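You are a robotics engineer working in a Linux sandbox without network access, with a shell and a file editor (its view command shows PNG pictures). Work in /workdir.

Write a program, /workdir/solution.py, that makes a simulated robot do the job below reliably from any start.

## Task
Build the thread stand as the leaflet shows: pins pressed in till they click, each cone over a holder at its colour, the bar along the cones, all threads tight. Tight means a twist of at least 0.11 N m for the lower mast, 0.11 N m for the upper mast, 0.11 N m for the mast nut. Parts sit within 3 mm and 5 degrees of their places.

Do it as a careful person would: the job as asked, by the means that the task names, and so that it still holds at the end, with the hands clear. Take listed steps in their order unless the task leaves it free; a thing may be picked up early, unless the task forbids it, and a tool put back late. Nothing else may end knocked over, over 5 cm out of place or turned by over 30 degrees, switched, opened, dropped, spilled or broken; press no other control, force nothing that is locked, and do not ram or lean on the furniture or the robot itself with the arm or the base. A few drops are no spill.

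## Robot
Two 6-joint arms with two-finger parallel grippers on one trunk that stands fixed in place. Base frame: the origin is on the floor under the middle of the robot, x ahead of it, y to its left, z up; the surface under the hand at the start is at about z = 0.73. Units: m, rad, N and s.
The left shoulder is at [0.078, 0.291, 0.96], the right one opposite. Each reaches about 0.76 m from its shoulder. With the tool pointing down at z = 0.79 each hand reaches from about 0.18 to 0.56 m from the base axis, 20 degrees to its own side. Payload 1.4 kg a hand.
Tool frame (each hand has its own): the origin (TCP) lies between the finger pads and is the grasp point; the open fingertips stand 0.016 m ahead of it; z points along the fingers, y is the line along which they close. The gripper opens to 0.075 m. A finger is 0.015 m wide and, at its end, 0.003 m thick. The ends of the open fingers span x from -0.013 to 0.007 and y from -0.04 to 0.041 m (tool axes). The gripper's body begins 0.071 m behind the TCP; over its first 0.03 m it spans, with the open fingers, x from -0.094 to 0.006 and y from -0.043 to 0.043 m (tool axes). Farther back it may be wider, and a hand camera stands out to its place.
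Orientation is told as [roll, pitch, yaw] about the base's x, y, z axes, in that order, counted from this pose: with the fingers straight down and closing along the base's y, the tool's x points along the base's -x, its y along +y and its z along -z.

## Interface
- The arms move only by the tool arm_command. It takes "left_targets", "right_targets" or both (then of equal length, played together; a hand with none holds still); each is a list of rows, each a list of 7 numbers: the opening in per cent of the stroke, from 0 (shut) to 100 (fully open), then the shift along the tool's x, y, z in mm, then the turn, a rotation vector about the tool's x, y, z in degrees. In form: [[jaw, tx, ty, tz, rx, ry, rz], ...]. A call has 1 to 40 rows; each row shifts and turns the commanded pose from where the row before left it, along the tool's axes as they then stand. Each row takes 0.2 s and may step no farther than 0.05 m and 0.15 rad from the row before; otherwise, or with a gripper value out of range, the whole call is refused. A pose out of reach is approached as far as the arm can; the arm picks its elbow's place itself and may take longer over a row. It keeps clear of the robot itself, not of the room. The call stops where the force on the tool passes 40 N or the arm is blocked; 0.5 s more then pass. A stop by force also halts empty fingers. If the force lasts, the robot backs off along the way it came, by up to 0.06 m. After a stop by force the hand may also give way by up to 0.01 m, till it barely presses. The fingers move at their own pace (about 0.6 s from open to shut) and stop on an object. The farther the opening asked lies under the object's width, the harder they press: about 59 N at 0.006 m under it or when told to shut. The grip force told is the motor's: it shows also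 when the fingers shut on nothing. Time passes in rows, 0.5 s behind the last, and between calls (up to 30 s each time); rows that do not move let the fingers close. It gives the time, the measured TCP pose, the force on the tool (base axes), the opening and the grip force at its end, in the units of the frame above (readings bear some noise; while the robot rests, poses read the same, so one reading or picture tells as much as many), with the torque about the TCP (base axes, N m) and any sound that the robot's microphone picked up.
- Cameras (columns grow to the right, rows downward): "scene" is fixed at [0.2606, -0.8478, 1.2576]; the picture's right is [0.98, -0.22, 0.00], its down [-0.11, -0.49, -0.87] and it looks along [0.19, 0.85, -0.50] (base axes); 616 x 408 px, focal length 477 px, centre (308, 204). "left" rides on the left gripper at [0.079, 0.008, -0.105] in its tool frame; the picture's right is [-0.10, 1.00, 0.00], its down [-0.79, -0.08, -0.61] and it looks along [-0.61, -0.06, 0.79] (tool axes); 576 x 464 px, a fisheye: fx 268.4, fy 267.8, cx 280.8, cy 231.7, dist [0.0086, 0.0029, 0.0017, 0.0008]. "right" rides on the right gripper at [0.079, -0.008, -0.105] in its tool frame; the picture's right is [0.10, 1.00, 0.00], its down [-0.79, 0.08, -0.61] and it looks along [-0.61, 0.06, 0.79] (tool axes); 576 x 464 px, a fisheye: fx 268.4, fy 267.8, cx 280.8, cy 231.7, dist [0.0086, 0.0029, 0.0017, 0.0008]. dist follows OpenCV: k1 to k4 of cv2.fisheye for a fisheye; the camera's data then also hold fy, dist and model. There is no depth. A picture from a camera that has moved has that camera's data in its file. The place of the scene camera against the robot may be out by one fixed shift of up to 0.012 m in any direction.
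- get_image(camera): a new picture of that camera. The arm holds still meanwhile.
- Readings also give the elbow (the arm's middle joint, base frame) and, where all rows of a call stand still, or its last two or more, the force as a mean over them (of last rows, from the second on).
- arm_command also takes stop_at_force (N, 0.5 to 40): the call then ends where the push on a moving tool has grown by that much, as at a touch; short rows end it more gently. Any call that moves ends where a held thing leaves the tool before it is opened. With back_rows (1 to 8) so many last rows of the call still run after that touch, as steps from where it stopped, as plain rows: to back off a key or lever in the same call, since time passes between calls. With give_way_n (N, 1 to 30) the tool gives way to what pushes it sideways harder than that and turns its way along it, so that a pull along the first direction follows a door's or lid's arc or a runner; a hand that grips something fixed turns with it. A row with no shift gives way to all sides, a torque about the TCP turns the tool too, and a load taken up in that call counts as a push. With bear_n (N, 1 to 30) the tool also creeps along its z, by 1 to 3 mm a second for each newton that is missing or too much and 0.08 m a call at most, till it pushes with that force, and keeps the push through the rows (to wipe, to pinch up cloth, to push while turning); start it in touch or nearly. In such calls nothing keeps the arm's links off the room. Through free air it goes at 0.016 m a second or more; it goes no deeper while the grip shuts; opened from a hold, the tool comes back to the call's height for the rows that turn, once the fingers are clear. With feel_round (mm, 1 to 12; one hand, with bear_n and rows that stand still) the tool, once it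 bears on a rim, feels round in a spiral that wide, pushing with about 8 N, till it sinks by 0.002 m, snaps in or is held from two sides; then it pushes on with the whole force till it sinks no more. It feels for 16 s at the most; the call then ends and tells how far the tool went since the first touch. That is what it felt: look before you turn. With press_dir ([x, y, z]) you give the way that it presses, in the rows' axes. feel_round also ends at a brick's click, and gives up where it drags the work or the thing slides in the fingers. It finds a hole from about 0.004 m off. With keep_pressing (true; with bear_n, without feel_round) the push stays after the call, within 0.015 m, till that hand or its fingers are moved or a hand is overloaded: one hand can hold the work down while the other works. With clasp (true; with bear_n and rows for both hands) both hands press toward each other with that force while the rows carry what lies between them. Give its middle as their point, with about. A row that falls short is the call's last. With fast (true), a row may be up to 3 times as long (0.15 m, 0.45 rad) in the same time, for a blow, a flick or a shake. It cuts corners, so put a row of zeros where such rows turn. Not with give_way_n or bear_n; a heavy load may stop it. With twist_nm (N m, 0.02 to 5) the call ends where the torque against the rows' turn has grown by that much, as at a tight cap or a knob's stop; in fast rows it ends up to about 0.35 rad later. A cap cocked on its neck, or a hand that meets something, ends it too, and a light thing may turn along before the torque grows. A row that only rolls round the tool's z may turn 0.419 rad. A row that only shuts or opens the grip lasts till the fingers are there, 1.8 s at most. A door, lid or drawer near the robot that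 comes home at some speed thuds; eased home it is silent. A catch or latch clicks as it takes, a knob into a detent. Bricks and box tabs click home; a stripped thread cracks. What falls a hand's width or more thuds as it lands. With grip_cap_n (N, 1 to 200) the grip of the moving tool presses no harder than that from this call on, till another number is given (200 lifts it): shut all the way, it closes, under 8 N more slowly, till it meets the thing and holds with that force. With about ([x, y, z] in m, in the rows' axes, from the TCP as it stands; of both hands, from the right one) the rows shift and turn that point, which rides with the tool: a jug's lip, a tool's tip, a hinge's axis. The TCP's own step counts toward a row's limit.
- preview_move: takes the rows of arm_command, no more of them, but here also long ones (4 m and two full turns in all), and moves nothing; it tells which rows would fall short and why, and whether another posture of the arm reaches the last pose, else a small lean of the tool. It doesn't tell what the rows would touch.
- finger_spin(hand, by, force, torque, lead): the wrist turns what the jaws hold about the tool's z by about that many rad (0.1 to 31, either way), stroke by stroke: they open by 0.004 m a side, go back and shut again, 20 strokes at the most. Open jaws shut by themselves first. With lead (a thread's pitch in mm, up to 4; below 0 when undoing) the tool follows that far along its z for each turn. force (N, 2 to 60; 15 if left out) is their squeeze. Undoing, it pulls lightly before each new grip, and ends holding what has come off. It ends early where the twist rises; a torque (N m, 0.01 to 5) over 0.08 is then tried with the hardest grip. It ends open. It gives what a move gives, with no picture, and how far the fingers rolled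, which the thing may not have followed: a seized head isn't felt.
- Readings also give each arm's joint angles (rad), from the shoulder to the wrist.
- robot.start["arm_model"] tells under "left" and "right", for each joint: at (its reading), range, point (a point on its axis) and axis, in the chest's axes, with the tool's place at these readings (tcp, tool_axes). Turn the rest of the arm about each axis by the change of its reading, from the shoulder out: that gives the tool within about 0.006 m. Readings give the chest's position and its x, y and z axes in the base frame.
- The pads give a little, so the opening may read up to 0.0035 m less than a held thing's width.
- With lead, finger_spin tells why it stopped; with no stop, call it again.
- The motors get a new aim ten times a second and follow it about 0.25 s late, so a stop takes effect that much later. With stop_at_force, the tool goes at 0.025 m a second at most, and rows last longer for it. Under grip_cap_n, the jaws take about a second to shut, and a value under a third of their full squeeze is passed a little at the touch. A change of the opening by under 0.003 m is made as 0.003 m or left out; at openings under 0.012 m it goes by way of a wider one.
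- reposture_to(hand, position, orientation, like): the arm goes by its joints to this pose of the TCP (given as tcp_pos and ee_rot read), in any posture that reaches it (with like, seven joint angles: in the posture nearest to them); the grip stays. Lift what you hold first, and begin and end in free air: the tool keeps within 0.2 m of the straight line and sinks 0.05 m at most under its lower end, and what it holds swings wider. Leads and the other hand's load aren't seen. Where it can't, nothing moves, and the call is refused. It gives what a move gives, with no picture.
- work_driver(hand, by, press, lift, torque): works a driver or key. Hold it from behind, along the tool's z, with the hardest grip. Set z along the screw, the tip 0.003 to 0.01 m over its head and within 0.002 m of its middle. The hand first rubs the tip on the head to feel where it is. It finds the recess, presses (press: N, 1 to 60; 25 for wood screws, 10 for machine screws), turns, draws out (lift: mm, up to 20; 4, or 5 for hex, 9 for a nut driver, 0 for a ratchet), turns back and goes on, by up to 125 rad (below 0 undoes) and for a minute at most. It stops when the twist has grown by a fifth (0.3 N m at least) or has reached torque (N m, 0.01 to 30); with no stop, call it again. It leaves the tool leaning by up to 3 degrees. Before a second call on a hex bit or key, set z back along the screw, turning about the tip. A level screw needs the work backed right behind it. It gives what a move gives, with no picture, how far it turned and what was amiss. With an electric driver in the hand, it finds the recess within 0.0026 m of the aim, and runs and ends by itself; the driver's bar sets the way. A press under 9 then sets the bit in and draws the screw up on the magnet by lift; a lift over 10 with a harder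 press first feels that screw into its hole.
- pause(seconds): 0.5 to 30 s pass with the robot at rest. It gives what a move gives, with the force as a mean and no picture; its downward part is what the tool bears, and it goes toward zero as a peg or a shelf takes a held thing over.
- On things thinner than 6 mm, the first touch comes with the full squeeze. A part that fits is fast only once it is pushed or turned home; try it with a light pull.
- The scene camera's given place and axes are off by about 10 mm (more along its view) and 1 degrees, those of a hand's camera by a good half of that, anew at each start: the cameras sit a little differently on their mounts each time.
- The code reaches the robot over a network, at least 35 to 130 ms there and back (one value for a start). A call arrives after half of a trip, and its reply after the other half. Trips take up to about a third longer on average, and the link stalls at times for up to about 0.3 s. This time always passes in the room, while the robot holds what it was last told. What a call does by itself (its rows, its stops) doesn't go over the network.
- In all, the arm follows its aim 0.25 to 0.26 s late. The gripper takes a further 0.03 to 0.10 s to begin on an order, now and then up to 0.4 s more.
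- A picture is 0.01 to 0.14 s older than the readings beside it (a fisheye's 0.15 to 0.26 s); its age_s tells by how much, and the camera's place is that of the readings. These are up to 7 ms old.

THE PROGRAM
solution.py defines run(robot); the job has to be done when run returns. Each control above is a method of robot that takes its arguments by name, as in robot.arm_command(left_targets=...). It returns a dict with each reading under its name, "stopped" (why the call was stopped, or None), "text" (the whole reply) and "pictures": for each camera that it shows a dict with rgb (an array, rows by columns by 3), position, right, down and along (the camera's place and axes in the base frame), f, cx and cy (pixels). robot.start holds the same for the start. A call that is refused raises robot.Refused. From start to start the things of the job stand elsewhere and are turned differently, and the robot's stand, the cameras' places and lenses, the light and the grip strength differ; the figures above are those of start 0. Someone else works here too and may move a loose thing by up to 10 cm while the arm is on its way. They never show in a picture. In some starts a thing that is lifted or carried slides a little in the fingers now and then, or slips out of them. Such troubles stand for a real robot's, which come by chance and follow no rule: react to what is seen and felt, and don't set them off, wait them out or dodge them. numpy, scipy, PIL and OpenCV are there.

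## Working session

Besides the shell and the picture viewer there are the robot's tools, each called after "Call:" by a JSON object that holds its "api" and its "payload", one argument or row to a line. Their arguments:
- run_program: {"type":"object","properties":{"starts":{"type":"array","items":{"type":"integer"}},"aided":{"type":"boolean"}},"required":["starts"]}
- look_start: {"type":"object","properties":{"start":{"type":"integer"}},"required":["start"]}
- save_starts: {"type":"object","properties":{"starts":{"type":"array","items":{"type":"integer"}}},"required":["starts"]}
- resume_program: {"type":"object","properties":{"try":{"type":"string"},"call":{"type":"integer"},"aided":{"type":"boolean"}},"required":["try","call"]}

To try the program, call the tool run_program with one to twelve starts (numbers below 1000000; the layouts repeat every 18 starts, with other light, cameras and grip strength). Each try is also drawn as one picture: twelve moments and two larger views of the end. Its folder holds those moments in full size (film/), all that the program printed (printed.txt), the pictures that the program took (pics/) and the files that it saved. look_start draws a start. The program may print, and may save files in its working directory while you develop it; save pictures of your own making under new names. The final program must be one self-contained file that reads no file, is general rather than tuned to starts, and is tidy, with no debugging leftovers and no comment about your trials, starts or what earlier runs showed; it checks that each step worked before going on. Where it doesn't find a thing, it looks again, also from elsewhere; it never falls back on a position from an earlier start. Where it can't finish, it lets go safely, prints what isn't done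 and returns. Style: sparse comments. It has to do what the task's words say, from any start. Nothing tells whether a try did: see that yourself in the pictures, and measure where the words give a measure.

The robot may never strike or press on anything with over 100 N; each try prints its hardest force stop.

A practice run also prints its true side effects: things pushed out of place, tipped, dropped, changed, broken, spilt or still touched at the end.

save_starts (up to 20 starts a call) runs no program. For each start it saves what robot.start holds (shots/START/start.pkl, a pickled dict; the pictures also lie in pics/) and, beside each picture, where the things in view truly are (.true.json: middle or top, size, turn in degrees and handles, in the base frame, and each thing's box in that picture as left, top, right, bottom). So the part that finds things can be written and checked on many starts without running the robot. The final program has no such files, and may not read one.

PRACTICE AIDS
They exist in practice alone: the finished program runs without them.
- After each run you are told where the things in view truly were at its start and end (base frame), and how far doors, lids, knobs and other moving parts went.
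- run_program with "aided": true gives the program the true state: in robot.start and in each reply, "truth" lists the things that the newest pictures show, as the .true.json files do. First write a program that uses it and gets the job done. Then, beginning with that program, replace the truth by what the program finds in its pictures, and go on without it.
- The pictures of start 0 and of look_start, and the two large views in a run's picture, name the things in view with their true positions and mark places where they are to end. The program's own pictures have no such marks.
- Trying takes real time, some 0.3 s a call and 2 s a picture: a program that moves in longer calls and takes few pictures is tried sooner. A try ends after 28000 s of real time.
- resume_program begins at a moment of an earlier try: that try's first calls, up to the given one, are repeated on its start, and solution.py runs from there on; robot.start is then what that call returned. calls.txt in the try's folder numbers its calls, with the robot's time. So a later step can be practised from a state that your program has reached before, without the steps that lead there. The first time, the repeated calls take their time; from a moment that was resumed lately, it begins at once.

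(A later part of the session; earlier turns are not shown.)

View /workdir/v/a.png

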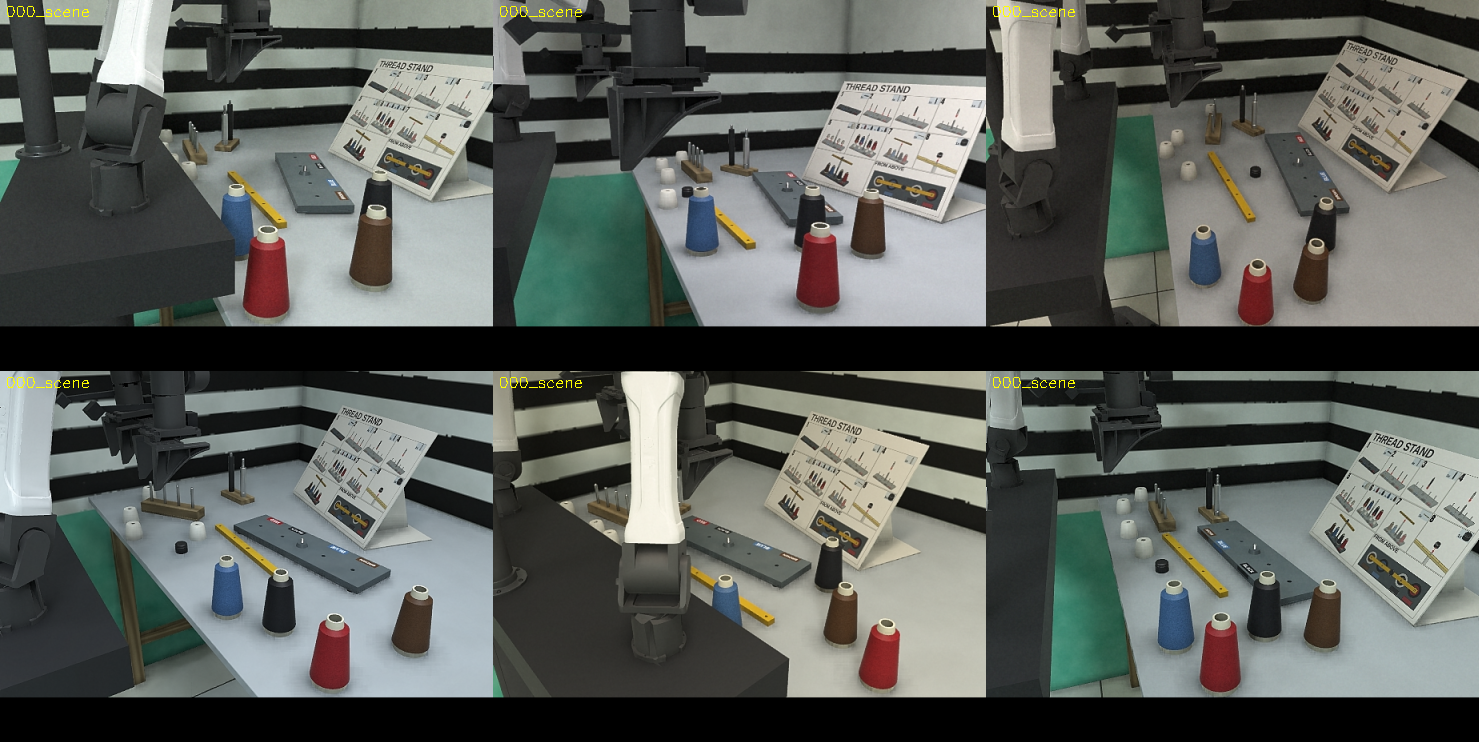

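```bash
cd /workdir; wc -l src/*.py dev/*.py | tail -70
```

```text
   140 dev/aid.py
     6 dev/build.py
   122 dev/dry.py
    23 dev/e1.py
    13 dev/e10.py
    36 dev/e11.py
     3 dev/e12.py
    13 dev/e13.py
    19 dev/e14.py
     4 dev/e15.py
    32 dev/e16.py
     1 dev/e17.py
     4 dev/e18.py
    14 dev/e19.py
    19 dev/e2.py
    24 dev/e20.py
    53 dev/e3.py
    17 dev/e4.py
    28 dev/e5.py
    11 dev/e6.py
    19 dev/e7.py
    28 dev/e8.py
    21 dev/e9.py
     4 dev/ed.py
    21 dev/exp1.py
    28 dev/exp2.py
    24 dev/exp3.py
    28 dev/held.py
    46 dev/kin.py
    47 dev/kin2.py
    34 dev/lay.py
    55 dev/lib0.py
    13 dev/mont.py
    15 dev/off.py
    12 dev/show.py
     8 dev/t1.py
    12 dev/t10.py
    41 dev/t11.py
    17 dev/t12.py
    14 dev/t13.py
    14 dev/t14.py
    14 dev/t15.py
     9 dev/t16.py
    12 dev/t17.py
    14 dev/t18.py
    17 dev/t19.py
    42 dev/t2.py
    17 dev/t20.py
    14 dev/t21.py
    27 dev/t22.py
    30 dev/t23.py
    10 dev/t24.py
    20 dev/t25.py
     9 dev/t26.py
     8 dev/t27.py
    36 dev/t3.py
    16 dev/t30.py
    24 dev/t31.py
    17 dev/t32.py
    12 dev/t33.py
    28 dev/t34.py
     8 dev/t35.py
    25 dev/t4.py
    42 dev/t5.py
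    13 dev/t6.py
    18 dev/t7.py
    30 dev/t8.py
    30 dev/t9.py
   100 dev/vis.py
  3809 total
```

```bash
cd /workdir; cat src/10_geometry.py src/20_shapes.py
```

```text
"""Builds the thread stand: pins, masts, holders, cones, guide bar and nut."""
import itertools
import math
from collections import namedtuple

import cv2
import numpy as np
from numpy.linalg import norm
from scipy.linalg import block_diag
from scipy.sparse.csgraph import dijkstra
from scipy.spatial.transform import Rotation as Rot

TABLE = 0.73
DOWN = np.diag([-1.0, 1.0, -1.0])
UP = np.array([0.0, 0.0, 1.0])
LEVEL = np.array([1.0, 1.0, 0.0])
DEG = math.pi / 180


class Trouble(Exception):
    """A step did not work."""


# ---------------------------------------------------------------- geometry

def unit(v):
    return np.asarray(v, float) / max(norm(v), 1e-12)


def wrap(angle, period=2 * math.pi):
    return (angle + period / 2) % period - period / 2


def rotv(v):
    return cv2.Rodrigues(np.asarray(v, float))[0]


def pose(R=np.eye(3), p=(0, 0, 0)):
    T = np.eye(4)
    T[:3, :3], T[:3, 3] = R, p
    return T


def shift(x, y, z):
    return pose(p=(x, y, z))


def flat(x, y, yaw=0.0, z=TABLE):
    return pose(rotv([0, 0, yaw]), (x, y, z))


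def raised(T, dz):
    return shift(0, 0, dz) @ T


def inv(T):
    return pose(T[:3, :3].T, -T[:3, :3].T @ T[:3, 3])


def tf(T, X):
    return np.asarray(X) @ T[:3, :3].T + T[:3, 3]


def twist(x):
    return pose(rotv(x[3:]), x[:3])


def untwist(T):
    return np.r_[T[:3, 3], Rot.from_matrix(T[:3, :3]).as_rotvec()]


def skew(p):
    return np.array([[0, -p[2], p[1]], [p[2], 0, -p[0]], [-p[1], p[0], 0]])


def adjoint(T):
    R = T[:3, :3]
    return np.block([[R, skew(T[:3, 3]) @ R], [np.zeros((3, 3)), R]])


def yaw_of(T):
    return math.atan2(T[1, 0], T[0, 0])


def lean_of(T):
    return math.acos(np.clip(T[2, 2], -1, 1))


def spread(*sigmas):
    return np.diag(np.square(sigmas))


def level_spread(T, slack, height, lean, turn):
    """The covariance of a pose that is free mainly along the table, in its own axes."""
    A = np.kron(np.eye(2), T[:3, :3].T)
    return A @ spread(slack, slack, height, lean, lean, turn) @ A.T


def rested(T, like):
    """The pose T at the height and lean of another."""
    turn = yaw_of(T @ inv(like))
    return pose(rotv([0, 0, turn]) @ like[:3, :3], (T[0, 3], T[1, 3], like[2, 3]))


def tool_pose(p, heading, tilt):
    """The fingers point down, lean by tilt towards heading, and close level."""
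    return pose(rotv([0, 0, heading]) @ rotv([0, -tilt, 0]) @ DOWN, p)


class Kinematics:
    """One arm's joints as the robot's model gives them."""

    def __init__(self, model, chest):
        pick = [0, 1, 3, 4, 5, 6]
        self.q0, self.limit = np.array(model["at"])[pick], np.array(model["range"])[pick]
        self.point = np.array(model["point"])[pick] + chest
        self.axis = np.array([unit(a) for a in np.array(model["axis"])[pick]])
        self.skews = np.array([skew(a) for a in self.axis])
        self.tool = pose(Rot.from_matrix(np.array(model["tool_axes"]).T).as_matrix(), model["tcp"] + chest)
        self.ref = np.array([0, 0, 1, 1, 1, 0]) * math.pi / 2
        T, P, A = self.chain(self.ref)
        self.foot = P[0]
        self.shoulder = np.array([P[1, 0] - P[0, 0], P[1, 2]])
        self.upper, self.fore = (P[2] - P[1])[[0, 2]], (P[3] - P[2])[[0, 2]]
        self.drop = P[3, 2] - P[4, 2]
        self.wrist = tf(inv(T), [P[5, 0], P[5, 1], P[4, 2]])
        self.sign = np.sign([A[0, 2], A[1, 1], A[2, 1], A[3, 1], A[4, 0], -A[5, 2]])

    def chain(self, q):
        """Tool pose, joint points and joint axes, for one posture or many."""
        angle = (np.asarray(q) - self.q0)[..., None, None]
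        R = np.eye(3) + np.sin(angle) * self.skews + (1 - np.cos(angle)) * (self.skews @ self.skews)
        links = np.zeros(R.shape[:-2] + (4, 4))
        links[..., :3, :3], links[..., 3, 3] = R, 1
        links[..., :3, 3] = self.point - (R @ self.point[..., None])[..., 0]
        for j in range(1, 6):
            links[..., j, :, :] = links[..., j - 1, :, :] @ links[..., j, :, :]
        R = links[..., :3, :3]
        points = (R @ self.point[..., None])[..., 0] + links[..., :3, 3]
        return links[..., 5, :, :] @ self.tool, points, (R @ self.axis[..., None])[..., 0]

    def fk(self, q):
        return self.chain(q)[0]

    def ik(self, T, margin=0.0):
        w = tf(T, self.wrist)
        az = math.atan2(w[1] - self.foot[1], w[0] - self.foot[0])
        R = rotv([0, 0, -az]) @ T[:3, :3]
        pitch = math.atan2(-R[0, 2], -R[2, 2])
        R = rotv([0, -pitch, 0]) @ R
        side, roll = math.atan2(R[1, 2], -R[2, 2]), math.atan2(R[0, 1], -R[0, 0])
        span = np.array([math.hypot(*(w - self.foot)[:2]) + self.drop * math.sin(pitch),
                         w[2] + self.drop * math.cos(pitch)]) - self.shoulder
        a, b, c = math.hypot(*self.upper), math.hypot(*self.fore), math.hypot(*span)
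        if not 0.1 < c < (a + b) * math.cos(2 * margin):
            return None
        lean = math.atan2(*span)
        up = lean - math.acos((a * a + c * c - b * b) / (2 * a * c)) - math.atan2(*self.upper)
        fore = lean + math.acos((b * b + c * c - a * a) / (2 * b * c)) - math.atan2(*self.fore)
        q = self.ref + self.sign * [az, up, fore - up, pitch - fore, side, roll]
        return q if np.all((q > self.limit[:, 0] + margin) & (q < self.limit[:, 1] - margin)) else None


# ---------------------------------------------------------------- the parts
# An edge sample is a row: point, tangent, and the colour step from the right to the left of the tangent
# as a camera sees it (zero where it may be any step).

DARK, LIGHT, ANY = (-1, -1, -1), (1, 1, 1), (0, 0, 0)
COLOURS = ("brown", "blue", "black", "red")
LABEL_STEP = {"brown": (0.1, -0.5, -0.8), "blue": (-0.7, -0.1, 0.7), "black": DARK, "red": (0.3, -0.7, -0.65)}
PLATE, BOSS, MAST_JOINT, MAST_TOP, AXIS_Y = 0.019, 0.027, 0.137, 0.227, 0.007
STATIONS = (-0.145, -0.065, 0.065, 0.145)


def line(a, b, pitch, step=ANY):
    a, b = np.array(a, float), np.array(b, float)
    n = max(2, int(norm(b - a) / pitch))
    return np.c_[a + (np.arange(n)[:, None] + 0.5) / n * (b - a), np.tile(np.r_[unit(b - a), step], (n, 1))]


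def ring(centre, r, n, step=ANY):
    a = (np.arange(n) + 0.5) * 2 * math.pi / n
    out = np.c_[np.cos(a), np.sin(a), 0 * a]
    return np.c_[centre + r * out, np.cross(UP, out), np.tile(step, (n, 1))]


def corners(x0, x1, y0, y1, z):
    return np.array([(x0, y0, z), (x1, y0, z), (x1, y1, z), (x0, y1, z)])


class Lathe:
    """A turned part, given by its outline as (radius, height) in mm, and the bore in its top."""

    def __init__(self, outline, step=ANY, bore=0.0, rims=()):
        self.outline, self.step, self.bore, self.rims = np.array(outline) / 1000, step, bore / 1000, rims
        self.radius, self.height = self.outline.max(0)
        spans = [(a, b) for a, b in zip(self.outline, self.outline[1:]) if b[1] - a[1] > 0.002]
        self.solids, self.slices, balls = [], [], []
        for a, b in spans:
            cuts = np.linspace(a, b, int((b[1] - a[1]) / 0.03) + 2)
            for lo, hi in zip(cuts, cuts[1:]):
                self.solids.append((0, 0, 0, 0, max(lo[0], hi[0]), lo[1], hi[1]))
                self.slices.append(np.vstack([ring((0, 0, z), r, 12)[:, :3] for r, z in (lo, hi)]))
            for r, z in np.linspace(a, b, int((b[1] - a[1]) / 0.012) + 2):
                rim = ring((0, 0, z), r - 0.004, 8)[:, :3] if r > 0.005 else [(0, 0, z)]
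                balls += [(*p[:2], np.clip(z, 0.004, self.height - 0.004), 0.004) for p in rim]
        self.balls, self.core = np.array(balls), np.outer([0.3, 0.45, 0.6], self.height * UP)

    def radius_at(self, z):
        return float(np.interp(z, self.outline[:, 1], self.outline[:, 0]))

    def hides(self, X, eye):
        along = np.geomspace(0.0015, 0.12, 20)[:, None, None]
        P = X + along * (eye - X) / norm(eye - X, axis=1, keepdims=True)
        r = np.interp(P[..., 2], self.outline[:, 1], self.outline[:, 0], left=0, right=0)
        return (np.hypot(P[..., 0], P[..., 1]) < r - 0.0002).any(0)

    def edges(self, eye):
        rho, phi = math.hypot(eye[0], eye[1]), math.atan2(eye[1], eye[0])
        found = []
        for (r0, z0), (r1, z1) in zip(self.outline, self.outline[1:]):
            if z1 - z0 < 0.004:
                continue
            c = (r0 + (r1 - r0) / (z1 - z0) * (eye[2] - z0)) / max(rho, 1e-6)
            for side in (1, -1) if abs(c) < 0.98 else ():
                a = phi + side * math.acos(c)
                ends = [(r * math.cos(a), r * math.sin(a), z) for r, z in ((r0, z0), (r1, z1))]
                found.append(line(*ends[::side], 0.003, self.step))
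        for r, z in np.array(self.rims).reshape(-1, 2) / 1000:
            found.append(ring((0, 0, z), r, int(np.clip(r * 2000, 12, 36))))
        if self.bore and eye[2] > self.height + 0.1 * rho:
            found.append(ring((0, 0, self.height), self.bore, 16, DARK))
        E = np.vstack(found)
        return E[~self.hides(E[:, :3], eye)]


class Block:
    """A box that stands on its frame's origin."""

    def __init__(self, length, width, low, high):
        self.x, self.y, self.low, self.height = length / 2, width / 2, low, high
        self.radius = math.hypot(self.x, self.y)
        self.solids = [(0, 0, self.x, self.y, 0, 0, high)]
        cuts = np.linspace(-self.x, self.x, int(length / 0.04) + 2)
        self.slices = [np.vstack([corners(a, b, -self.y, self.y, z) for z in (low, high)])
                       for a, b in zip(cuts, cuts[1:])]
        r, self.core = high / 2, np.array([(share * self.x, 0, 0.7 * high) for share in (-0.7, -0.1, 0.1, 0.7)])
        self.balls = np.array([(x, y, r, r) for x in np.linspace(r - self.x, self.x - r, int(length / 0.015))
                               for y in (r - self.y, self.y - r)])

    def sides(self, eye):
        """The four top edges, and whether the side face under each is in view."""
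        top = corners(-self.x, self.x, -self.y, self.y, self.height)
        seen = (eye[1] < -self.y, eye[0] > self.x, eye[1] > self.y, eye[0] < -self.x)
        return zip(top, np.roll(top, -1, 0), seen)


class Tinted(Block):
    """A yellow or wooden block, with holes along its top."""

    def __init__(self, length, width, height, holes=()):
        super().__init__(length, width, 0, height)
        self.holes = holes

    def edges(self, eye):
        step, found = (0.5, 0.2, -0.8), []
        for a, b, seen in self.sides(eye):
            if eye[2] > self.height:
                found.append(line(a, b, 0.006, LIGHT if seen else step))
            elif seen:
                found.append(line(b, a, 0.006, step))
            if seen:
                found.append(line(a * (1, 1, 0), b * (1, 1, 0), 0.006, step))
        if eye[2] > self.height + 0.02:
            found += [ring((x, 0, self.height), r, 10, DARK) for x, r in self.holes]
        return np.vstack(found)


class Base(Block):
    def __init__(self):
        super().__init__(0.39, 0.11, 0.004, PLATE)
        self.solids += [(0, AXIS_Y, 0, 0, 0.013, 0, BOSS), (0, AXIS_Y, 0, 0, 0.004, 0, BOSS + 0.012)]
        self.order, self.filled = None, set()

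    def edges(self, eye):
        found = [line(a, b, 0.007, LIGHT if seen else DARK) for a, b, seen in self.sides(eye)]
        for k, x in enumerate(STATIONS):
            if k not in self.filled:
                found.append(ring((x, AXIS_Y, PLATE), 0.004, 12, DARK))
            label = corners(x - 0.025, x + 0.025, -0.051, -0.033, PLATE)
            step = LABEL_STEP[self.order[k]] if self.order else ANY
            found += [line(a, b, 0.004, step) for a, b in zip(label, np.roll(label, -1, 0))]
        return np.vstack(found)


PIN = Lathe([(3.2, 0), (3.9, 0.8), (3.9, 79.2), (3.2, 80)], rims=[(3.6, 0.4), (3.6, 79.6)])
LOWER = Lathe([(8.6, 0), (8.6, 110), (4, 110.1), (4, 122)], rims=[(8.6, 0), (8.4, 110), (3.7, 122)])
UPPER = Lathe([(8.6, 0), (8.6, 90), (4, 90.1), (4, 116)], rims=[(8.6, 0), (8.4, 90), (3.7, 116)])
HOLDER = Lathe([(22, 0), (21.5, 8), (15.5, 37)], LIGHT, bore=4.6, rims=[(22, 0), (15.5, 37)])
CONE = Lathe([(26, 0), (26, 8), (28.8, 9), (20.5, 93), (12.7, 99), (12, 110)], bore=9.5,
             rims=[(26, 0), (28.8, 9), (20.5, 93), (12.7, 99), (12, 110)])
NUT = Lathe([(13.7, 0), (13.7, 22)], DARK, rims=[(13.7, 0), (13.5, 22)])
BAR = Tinted(0.316, 0.018, 0.012, [(0, 0.0045)] + [(x, 0.0028) for x in STATIONS])
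PIN_RACK = Tinted(0.18, 0.044, 0.028)
MAST_RACK = Tinted(0.11, 0.05, 0.014)

FAST = (PIN, LOWER, UPPER)
THREADED = {LOWER: 0.004, UPPER: 0.004, NUT: 0.008}
PITCH, TWIST = 0.00125, 0.28

# How a part is held: the grasp's height and its way back from the middle, the opening to come with, the width held.
Hold = namedtuple("Hold", "height back gape across")
HOLDS = {PIN: Hold(0.056, 0, 0.026, 0.008), LOWER: Hold(0.082, 0, 0.04, 0.018), UPPER: Hold(0.064, 0, 0.04, 0.018),
         HOLDER: Hold(0.022, 0, 0.066, 0.041), CONE: Hold(0.074, 0, 0.074, 0.047), NUT: Hold(0.0185, 0, 0.05, 0.028),
         BAR: Hold(0.0195, 0.04, 0.042, 0.018)}

# What is on the table: name, shape, paint, number.
Kind = namedtuple("Kind", "name shape paint count")
KINDS = {kind.name: kind for kind in [
    *(Kind(f"{colour} thread cone", CONE, colour, 1) for colour in COLOURS),
    Kind("thread guide bar", BAR, "yellow", 1), Kind("pin block", PIN_RACK, "wood", 1),
    Kind("peg board", MAST_RACK, "wood", 1), Kind("lower mast", LOWER, "dark", 1),
    Kind("upper mast", UPPER, "steel", 1), Kind("spool pin", PIN, "steel", 4),
    Kind("cone holder", HOLDER, "cream", 4), Kind("mast nut", NUT, "dark", 1)]}
MAST_SLOTS = ("peg board", (-0.03, 0.03), 0.016)
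SLOTS = {PIN: ("pin block", (-0.066, -0.022, 0.022, 0.066), 0.006), LOWER: MAST_SLOTS, UPPER: MAST_SLOTS}


class Thing:
    """Something at the pose T; seat is its pose in the base's frame once it is part of the stand."""

    def __init__(self, name, shape, T):
        self.name, self.shape, self.T = name, shape, T
        self.seat = None

    @property
    def p(self):
        return self.T[:3, 3]


class Solids:
    """Distances from points to a set of things."""

    def __init__(self, things):
        rows = [(inv(t.T), s) for t in things for s in t.shape.solids]
        self.frames = np.array([T[:3] for T, _ in rows])
        self.size = np.array([s for _, s in rows], float)

    def distance(self, X):
        P = (X @ self.frames[:, :, :3].reshape(-1, 3).T).reshape(X.shape[:-1] + (-1, 3)) + self.frames[:, :, 3]
        cx, cy, hx, hy, r, z0, z1 = self.size.T
        dx, dy = np.abs(P[..., 0] - cx) - hx, np.abs(P[..., 1] - cy) - hy
        side = np.hypot(np.maximum(dx, 0), np.maximum(dy, 0)) + np.minimum(np.maximum(dx, dy), 0) - r
        cap = np.maximum(z0 - P[..., 2], P[..., 2] - z1)
        return (np.hypot(np.maximum(side, 0), np.maximum(cap, 0)) + np.minimum(np.maximum(side, cap), 0)).min(-1)


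# The finger in slices from its tip back: z, front x, back x, thickness.
FINGER = np.array([(16, 7, 2, 2.5), (8, 7, -7, 4.5), (0, 7, -13, 6), (-10, 7, -20, 8), (-25, 7, -33, 14),
                   (-40, 7, -52, 21), (-52, 7, -94, 25), (-71, 7, -94, 25)]) / 1000


def finger_slices(width):
    cuts = [[corners(back, front, side * width / 2, side * (width / 2 + thick), z)
             for z, front, back, thick in FINGER] for side in (1, -1)]
    body = [np.vstack([corners(-0.094, 0.008, y, y + 0.03, z) for z in (-0.062, -0.13)])
            for y in (-0.06, -0.03, 0, 0.03)]
    return [np.vstack(pair) for side in cuts for pair in zip(side, side[1:])] + body


def hand_balls(width, camera):
    fingers = [(3, 13.5, 2.5), (3, 7, 3), (-4, 6, 3), (3, -2, 4), (-9, -3, 4), (1, -14, 5), (-16, -14, 5),
               (-1, -28, 8), (-26, -28, 8), (-5, -45, 12), (-27, -45, 12), (-50, -49, 12),
               (-6, -63, 13), (-32, -63, 13), (-57, -63, 13), (-82, -63, 13)]
    balls = [(x, side * (width * 500 + r), z, r) for x, z, r in fingers for side in (1, -1)]
    balls += [(x, y, -87, 17) for x in (-9, -44, -79) for y in (-30, 0, 30)]
    balls += [(-44, 0, -125, 42), (-44, 0, -165, 45), (20, 0, -122, 12), (50, 0, -118, 12)]
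    return np.vstack([np.array(balls) / 1000, np.r_[tf(camera, (0, 0, -0.01)), 0.022]])
```

```bash
cd /workdir; cat src/30_vision.py src/35_finding.py
```

```text
# ---------------------------------------------------------------- seeing

class View:
    """A hand camera's picture; T is where the camera is held to be."""

    def __init__(self, picture):
        self.rgb = picture["rgb"]
        self.f, self.c = np.array([picture["f"], picture["fy"]]), np.array([picture["cx"], picture["cy"]])
        self.k = picture["dist"]
        axes = np.array([picture["right"], picture["down"], picture["along"]]).T
        self.T = pose(Rot.from_matrix(axes).as_matrix(), picture["position"])
        rows, cols = np.indices(self.rgb.shape[:2])
        self.inside = np.hypot(cols - self.c[0], rows - self.c[1]) < 280
        self.inside[:3] = self.inside[-3:] = self.inside[:, :3] = self.inside[:, -3:] = False
        gain = 170 / max(np.percentile(self.rgb[self.inside], 90), 30)
        self.img = cv2.GaussianBlur(self.rgb.astype(np.float32) * np.float32(gain), (0, 0), 0.6)
        self.covers, self.slopes, self.tinted = [], {}, None

    def pixels(self, X):
        r = np.hypot(X[..., 0], X[..., 1]) + 1e-12
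        t = np.arctan2(r, X[..., 2])
        bent = t * (1 + np.polyval(np.r_[self.k[::-1], 0], np.minimum(t * t, 2.0)))
        return X[..., :2] * (bent / r)[..., None] * self.f + self.c

    def project(self, X):
        return self.pixels(tf(inv(self.T), X))

    def rays(self, uv):
        m = (np.asarray(uv, float) - self.c) / self.f
        bent = t = norm(m, axis=-1, keepdims=True) + 1e-12
        for _ in range(4):
            t = bent / (1 + np.polyval(np.r_[self.k[::-1], 0], t * t))
        return np.concatenate([m / bent * np.sin(t), np.cos(t)], -1) @ self.T[:3, :3].T

    @staticmethod
    def sample(image, uv, how=cv2.INTER_LINEAR):
        grid = uv.astype(np.float32).reshape(-1, uv.shape[-2], 2)
        return cv2.remap(image, grid, None, how).reshape(uv.shape[:-1] + image.shape[2:])

    def cover(self, owner, T, slices):
        """Notes what a thing hides of the picture."""
        for X in slices:
            X = tf(inv(self.T) @ T, X)
            uv = self.pixels(X)
            if X[:, 2].min() > -0.02 and np.ptp(uv, axis=0).max() < 500:
                hull = cv2.convexHull(np.round(uv).astype(np.int32))
                self.covers.append((norm(X.mean(0)) if owner != "hand" else norm(X, axis=1).min(), owner, hull))
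        self.covers.sort(key=lambda c: -c[0])

    def depth(self, but=()):
        out = np.full(self.inside.shape, 9.0, np.float32)
        for distance, owner, hull in self.covers:
            if owner not in but:
                cv2.fillConvexPoly(out, hull, distance)
        return np.where(self.inside, cv2.erode(out, np.ones((5, 5), np.uint8)), 0).astype(np.float32)

    def tints(self):
        """Each pixel's colour against that of the bare table."""
        if self.tinted is None:
            L = np.log(self.img + 4)
            F = np.dstack([L.mean(-1), L[..., 0] - L[..., 2], L[..., 1] - (L[..., 0] + L[..., 2]) / 2])
            uv = np.moveaxis(np.indices(F.shape[:2])[::-1], 0, -1)
            place = (uv - self.c) / 280
            basis = np.dstack([np.ones(F.shape[:2]), place, (place ** 2).sum(-1)])
            rays = self.rays(uv[::4, ::4])
            X = self.T[:3, 3] + rays * (self.T[2, 3] - TABLE) / np.maximum(-rays[..., 2:], 1e-3)
            bare = (np.abs(X[..., 0] - 0.5) < 0.17) & (np.abs(X[..., 1]) < 0.46) & (self.depth()[::4, ::4] > 1)
            A, S = basis[::4, ::4][bare], F[::4, ::4][bare]
            model = np.zeros((4, 3))
            model[0] = np.median(S if len(S) > 50 else F[self.inside], 0)
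            for width in (3, 2, 1.5, 1) if len(S) > 50 else ():
                w = A / (1 + np.square((S - A @ model) / (0.1, 0.03, 0.02) / width).sum(1, keepdims=True)) ** 2
                model = np.linalg.solve(w.T @ A + np.diag([0, 2, 2, 2]), w.T @ S)
            self.tinted = (F - basis @ model).astype(np.float32)
        return self.tinted

    def forget(self):
        self.slopes, self.tinted = {}, None

    def slope(self, blur):
        if blur not in self.slopes:
            soft = cv2.GaussianBlur(self.img, (0, 0), blur)
            self.slopes[blur] = [cv2.Sobel(soft, cv2.CV_32F, *d, ksize=1) * (0.6 + 0.7 * blur)
                                 for d in ((1, 0), (0, 1))]
        return self.slopes[blur]


class Sight:
    """A shape's edges as one view should show them; the shape lies at offset in the frame T."""

    def __init__(self, view, depth, shape, T, offset=np.eye(4)):
        self.view = view
        C = inv(view.T) @ T
        E = shape.edges(inv(C @ offset)[:3, 3])
        E = np.c_[tf(offset, E[:, :3]), E[:, 3:6] @ offset[:3, :3].T, E[:, 6:]]
        X = tf(C, E[:, :3])
        uv = view.pixels(X)
        free = view.sample(depth, uv, cv2.INTER_NEAREST) > norm(X, axis=1)
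        self.share = free.mean()
        self.E, X, self.uv = E[free], X[free], uv[free]
        tangent = view.pixels(X + 1e-4 * self.E[:, 3:6] @ C[:3, :3].T) - self.uv
        self.tangent = tangent / (norm(tangent, axis=1, keepdims=True) + 1e-12)
        self.normal = self.tangent[:, ::-1] * (1, -1)
        D = np.stack([(view.pixels(X + 1e-5 * C[:3, k]) - self.uv) / 1e-5 for k in range(3)], -1)
        self.flow = np.concatenate([D, np.cross(self.E[:, None, :3], D)], -1)
        self.J = np.einsum("nk,nkj->nj", self.normal, self.flow)
        self.upright = np.abs(self.E[:, 5]) > 0.5
        self.signed = self.E[:, 6:].any(1)
        self.step = (self.E[:, 6:] / (norm(self.E[:, 6:], axis=1, keepdims=True) + 1e-9)).astype(np.float32)

    def strength(self, G):
        return np.where(self.signed, np.maximum((G * self.step).sum(-1), 0), norm(G, axis=-1))

    def scores(self, moves, blur):
        """How well the picture bears out each small move of the shape."""
        uv = self.uv + (moves @ self.flow.reshape(-1, 6).T).reshape(len(moves), -1, 2)
        gx, gy = (self.view.sample(g, uv) for g in self.view.slope(blur))
        n = self.normal.astype(np.float32)
        across = self.strength(gx * n[:, :1] + gy * n[:, 1:])
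        along = norm(gx * n[:, 1:] - gy * n[:, :1], axis=-1)
        s = np.maximum(across - 0.7 * along, 0)
        return (s / (s + 12)).sum(1)

    def offsets(self, reach):
        """The way to the likeliest edge along each normal, in pixels, and its weight."""
        s = np.arange(-reach - 1, reach + 1.01, 0.5)
        P = sum(self.view.sample(self.view.img, self.uv + s[:, None, None] * self.normal + k * self.tangent)
                for k in (-1, 0, 1)) / 3
        S, s = self.strength(P[2:] - P[:-2]), s[1:-1]
        peaks = np.where((S[1:-1] >= S[:-2]) & (S[1:-1] > S[2:]), S[1:-1], 0)
        k = (np.minimum(peaks, 30) * np.exp(-0.5 * (s[1:-1, None] / (0.6 * reach)) ** 2)).argmax(0) + 1
        i = np.arange(len(k))
        a, b, c = S[k - 1, i], S[k, i], S[k + 1, i]
        return s[k] + 0.25 * np.clip((a - c) / (a - 2 * b + c - 1e-9), -1, 1), np.clip((peaks[k - 1, i] - 3) / 9, 0, 1)


class Fit:
    """The pose of joined things that best explains some views, from a guess T (covariance in its own axes)."""

    def __init__(self, views, things, T, cov, search=True):
        self.pieces = [(v, v.depth([t]), t.shape, inv(things[0].T) @ t.T) for v in views for t in things]
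        self.guess, self.prior = T, np.linalg.inv(cov)
        self.merit, self.T, self.info, self.score, self.count, self.share = -np.inf, T, np.zeros((6, 6)), 0.0, 0, 0.0
        starts = self.search(cov) if search else [T]
        results = [self.refine(start) for start in starts]
        if results:
            self.merit, self.T, self.info, self.score, self.count, self.share = max(results, key=lambda r: r[0])

    def sights(self, T):
        sights = [Sight(view, depth, shape, T, offset) for view, depth, shape, offset in self.pieces]
        return [s for s in sights if len(s.E) > 5]

    def search(self, cov):
        rng = np.random.default_rng(0)
        sights = self.sights(self.guess)
        if not sights:
            return []
        root = np.linalg.cholesky(cov)
        flow = np.vstack([s.J for s in sights]) @ root
        size, axes = np.linalg.eigh(flow.T @ flow / len(flow))
        size = np.sqrt(np.maximum(size, 1e-9))
        draws = rng.normal(size=(int(np.clip(150 * np.prod(np.maximum(size / 1.5, 1)), 200, 2500)), 6)) * 1.2
        grain = float(np.clip(np.prod(np.maximum(4 * size, 1.5)) ** (1 / 6) / 2, 1, 3))
        for blur in (round(grain), 1, 1):
            value = sum(s.scores(draws @ axes.T @ root.T, blur) for s in sights) - 0.5 * (draws ** 2).sum(1)
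            best = []
            for k in np.argsort(-value)[:200]:
                if all(norm((draws[k] - other) * size) > 2.0 for other in best):
                    best.append(draws[k])
                if len(best) == 5:
                    break
            jitter = rng.normal(size=(60, 6)) * np.minimum(0.8 * blur / size, 0.5) * (np.arange(60) > 0)[:, None]
            draws = np.vstack([b + jitter for b in best])
        return [self.guess @ twist(root @ axes @ b) for b in best[:3]]

    def refine(self, T):
        """Least squares on the edges; a seventh unknown is how much blur swells the upright outlines."""
        info, score, count, share, merit = np.zeros((7, 7)), 0.0, 0, 0.0, -np.inf
        prior = block_diag(self.prior, 0.4 ** -2)
        for reach in (4, 3, 2, 2):
            sights = self.sights(T)
            if not sights:
                break
            J = np.vstack([np.c_[s.J, s.upright] for s in sights])
            offset, weight = np.hstack([s.offsets(reach) for s in sights])
            off, move, sigma = np.r_[untwist(inv(self.guess) @ T), 0], np.zeros(7), 0.25 * reach
            for _ in range(4):
                w = weight / (1 + ((offset - J @ move) / sigma) ** 2) ** 2 / (2 * sigma) ** 2
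                info = J.T @ (w[:, None] * J)
                move = np.linalg.solve(info + prior, J.T @ (w * offset) - prior @ off)
            T = T @ twist(move[:6])
            hits = (weight * np.exp(-0.5 * ((offset - J @ move) / 0.7) ** 2)).sum()
            score, count, share = hits / len(J), len(J), max(s.share for s in sights)
            merit = hits - 0.3 * count - 0.5 * (off + move) @ prior @ (off + move)
        return merit, T, info[:6, :6], score, count, share

    @property
    def cov(self):
        return np.linalg.inv(self.info + self.prior)


def camera_doubt(view, T, metres, radians):
    """What the doubt about a camera's pose means for a thing at T, in that thing's axes."""
    A = adjoint(inv(T) @ view.T)
    return A @ spread(*[metres] * 3, *[radians] * 3) @ A.T


def fingertips(views):
    """The two open fingertips in a camera's picture, from pictures with changing backgrounds."""
    grey = np.percentile([v.img.mean(-1) for v in views], 75, axis=0).astype(np.float32)
    cx, cy = views[0].c.astype(int)
    dark = np.percentile(grey[cy + 40:cy + 90, cx - 130:cx + 130], 15)
    light = np.percentile(grey[cy - 100:cy - 70, cx - 100:cx + 100], 40)
    fine = cv2.resize(grey, None, fx=4, fy=4, interpolation=cv2.INTER_CUBIC)
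    tips = []
    for x0, x1 in ((cx - 125, cx), (cx + 10, cx + 135)):
        window = fine[4 * (cy - 70):4 * (cy + 30), 4 * x0:4 * x1]
        level = (dark + light) / 2
        for _ in range(2):
            _, parts = cv2.connectedComponents((window < level).astype(np.uint8))
            rows, cols = np.nonzero(parts == np.bincount(np.r_[0, parts[-1][parts[-1] > 0]]).argmax())
            top, middle = rows.min(), cols[rows < rows.min() + 12].mean()
            level = (dark + np.median(window[max(top - 24, 0):top + 1, max(int(middle) - 20, 0):int(middle) + 20])) / 2
        tips.append((x0 + (middle - 1.5) / 4, cy - 70 + (top - 2) / 4))
    return np.array(tips)




# ---------------------------------------------------------------- finding things
# A paint is a tint against the bare table (lightness, red over blue, green over both, as logarithms) and its scatter.

PAINTS = {"table": ((0, 0, 0), (0.1, 0.02, 0.012)), "plate": ((-0.47, -0.07, 0.02), (0.12, 0.025, 0.015)),
          "cream": ((0.15, 0.09, 0.005), (0.2, 0.022, 0.015)), "wood": ((-0.5, 0.46, 0.07), (0.25, 0.06, 0.02)),
          "yellow": ((-0.3, 1.25, 0.42), (0.3, 0.3, 0.12)), "steel": ((-0.32, 0.02, 0.005), (0.1, 0.03, 0.015)),
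          "dark": ((-1.2, 0.015, 0), (0.28, 0.04, 0.025)), "black": ((-1.85, -0.02, 0), (0.3, 0.07, 0.04)),
          "brown": ((-1.5, 0.6, -0.01), (0.3, 0.1, 0.04)), "blue": ((-1.0, -0.62, 0.01), (0.35, 0.1, 0.04)),
          "red": ((-1.5, 1.04, -0.57), (0.35, 0.15, 0.08))}
CELL = 0.004
CELLS = np.moveaxis(np.mgrid[0.12:0.82:CELL, -0.68:0.68:CELL], 0, -1)


def likeness(tints, paint):
    mean, scatter = np.float32(PAINTS[paint])
    return 1 / (1 + (np.square((tints - mean) / scatter).sum(-1) / 8) ** 2)


def evidence(views, X, paint, against="table", but=()):
    """For points: 1 where all views show this paint there, -1 where they show the other. Also how many views told."""
    total, count = np.zeros(X.shape[:-1]), np.zeros(X.shape[:-1])
    for view in views:
        uv = view.project(X)
        free = view.sample(view.depth(but), uv, cv2.INTER_NEAREST) > norm(X - view.T[:3, 3], axis=-1)
        tints = view.sample(view.tints(), uv)
        total += free * (likeness(tints, paint) - (likeness(tints, against) if against else 0))
        count += free
    return total / (count + 0.5), count


def cells_at(z):
    return np.dstack([CELLS, np.full(CELLS.shape[:2], TABLE + z)])


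def bare_table(views):
    """How surely each cell was seen to be bare table."""
    bare = [evidence([view], cells_at(0), "table", None)[0] for view in views]
    return np.float32(np.minimum(np.sum(bare, 0), 1))


def sweep(views, bare, paint, outline, z, yaws=(0.0,), allowed=True):
    """Places on the table where a flat cut through a thing, at the height z, would explain the colours seen."""
    seen = evidence(views, cells_at(z), paint)[0].astype(np.float32)
    filled, half = np.maximum(seen, 0) ** 2, int(norm(outline, axis=1).max() / CELL) + 10
    near = np.moveaxis(np.mgrid[-half:half + 1, -half:half + 1], 0, -1) * CELL
    sides = np.roll(outline, -1, 0) - outline
    normals = sides[:, ::-1] * (1, -1) / norm(sides, axis=1, keepdims=True)

    def outside(P):
        return (P @ normals.T - (outline * normals).sum(1)).max(-1)

    def mean(image, mask):
        return cv2.filter2D(image, -1, np.float32(mask / mask.sum()), borderType=cv2.BORDER_CONSTANT)

    scores = []
    for yaw in yaws:
        gap = outside(near @ rotv([0, 0, yaw])[:2, :2])
        score = mean(seen, gap < max(-0.002, gap.min() + 0.0025)) - 1.5 * mean(filled, (gap > 0.005) & (gap < 0.016))
        scores.append(score * np.minimum(2.5 * mean(bare, (gap > 0.008) & (gap < 0.035)), 1))
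    best, turn = np.where(allowed, np.max(scores, 0), -1), np.argmax(scores, 0)
    while best.max() > 0.15:
        cell = np.unravel_index(best.argmax(), best.shape)
        p, yaw = CELLS[cell], yaws[turn[cell]]
        for _ in range(2):
            own = outside((CELLS - p) @ rotv([0, 0, yaw])[:2, :2]) < 0.006
            weight = filled[own] + 1e-9
            p = np.average(CELLS[own], 0, weight)
            (xx, xy), (_, yy) = np.cov(CELLS[own].T, aweights=weight)
            yaw += wrap(math.atan2(2 * xy, xx - yy) / 2 - yaw, math.pi) * (len(yaws) > 1)
        yield float(best[cell]), flat(*p, yaw)
        best[outside((CELLS - CELLS[cell]) @ rotv([0, 0, yaw])[:2, :2]) < 0.02] = -1


def standing(views, bare, shape, paint, allowed=True, foot=0.0):
    if isinstance(shape, Lathe):
        z, yaws = 0.45 * shape.height, (0.0,)
        outline = ring((0, 0, 0), shape.radius_at(z), 12)
    else:
        z, yaws = shape.height - 0.004 * (paint != "plate"), np.arange(45) * 4 * DEG
        outline = corners(-shape.x, shape.x, -shape.y, shape.y, 0)
    for score, T in sweep(views, bare, paint, outline[:, :2], foot + z, yaws, allowed):
        yield score, raised(T, foot)


def confirm(views, thing, slack):
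    """Fits a thing's edges in the views that show most of it. Gives the mean score and the pose."""
    sizes = [(len(s.E) * s.share / norm(v.T[:3, 3] - thing.p), k) for k, v in enumerate(views)
             for s in [Sight(v, v.depth([thing]), thing.shape, thing.T)] if s.share > 0.4]
    best = [views[k] for _, k in sorted(sizes, reverse=True)[:3]]
    if not best:
        return 0.0, thing.T
    turn = slack / max(norm(thing.shape.balls[:, :3] @ thing.T[:2, :3].T, axis=1).max(), 0.05)
    T = Fit(best, [thing], thing.T, level_spread(thing.T, slack, 0.0005, 0.002, turn)).T
    cov = level_spread(T, 0.001, 0.0005, 0.002, 0.005)
    return float(np.mean([Fit([v], [thing], T, cov + camera_doubt(v, T, 0.001, 0.002), False).score for v in best])), T


def label_order(sightings):
    """The colours of the base's labels, from views of it and its pose in each."""
    cost = np.zeros((4, 4))
    for view, T in sightings:
        depth = view.depth()
        for k, x in enumerate(STATIONS):
            X = tf(T, np.mgrid[x - 0.022:x + 0.0221:0.002, -0.048:-0.0359:0.002, PLATE:1].reshape(3, -1).T)
            uv = view.project(X)
            if np.all(view.sample(depth, uv, cv2.INTER_NEAREST) > norm(X - view.T[:3, 3], axis=1) - 0.04):
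                tints = view.sample(view.tints(), uv)
                hue = tints[tints[:, 0] < np.median(tints[:, 0])].mean(0)[1:]
                cost[k] += [norm((hue - 0.7 * np.array(PAINTS[c][0][1:])) * (1, 2)) for c in COLOURS]
        view.forget()
    return tuple(COLOURS[c] for c in min(itertools.permutations(range(4)), key=lambda order: cost[range(4), order].sum()))
```

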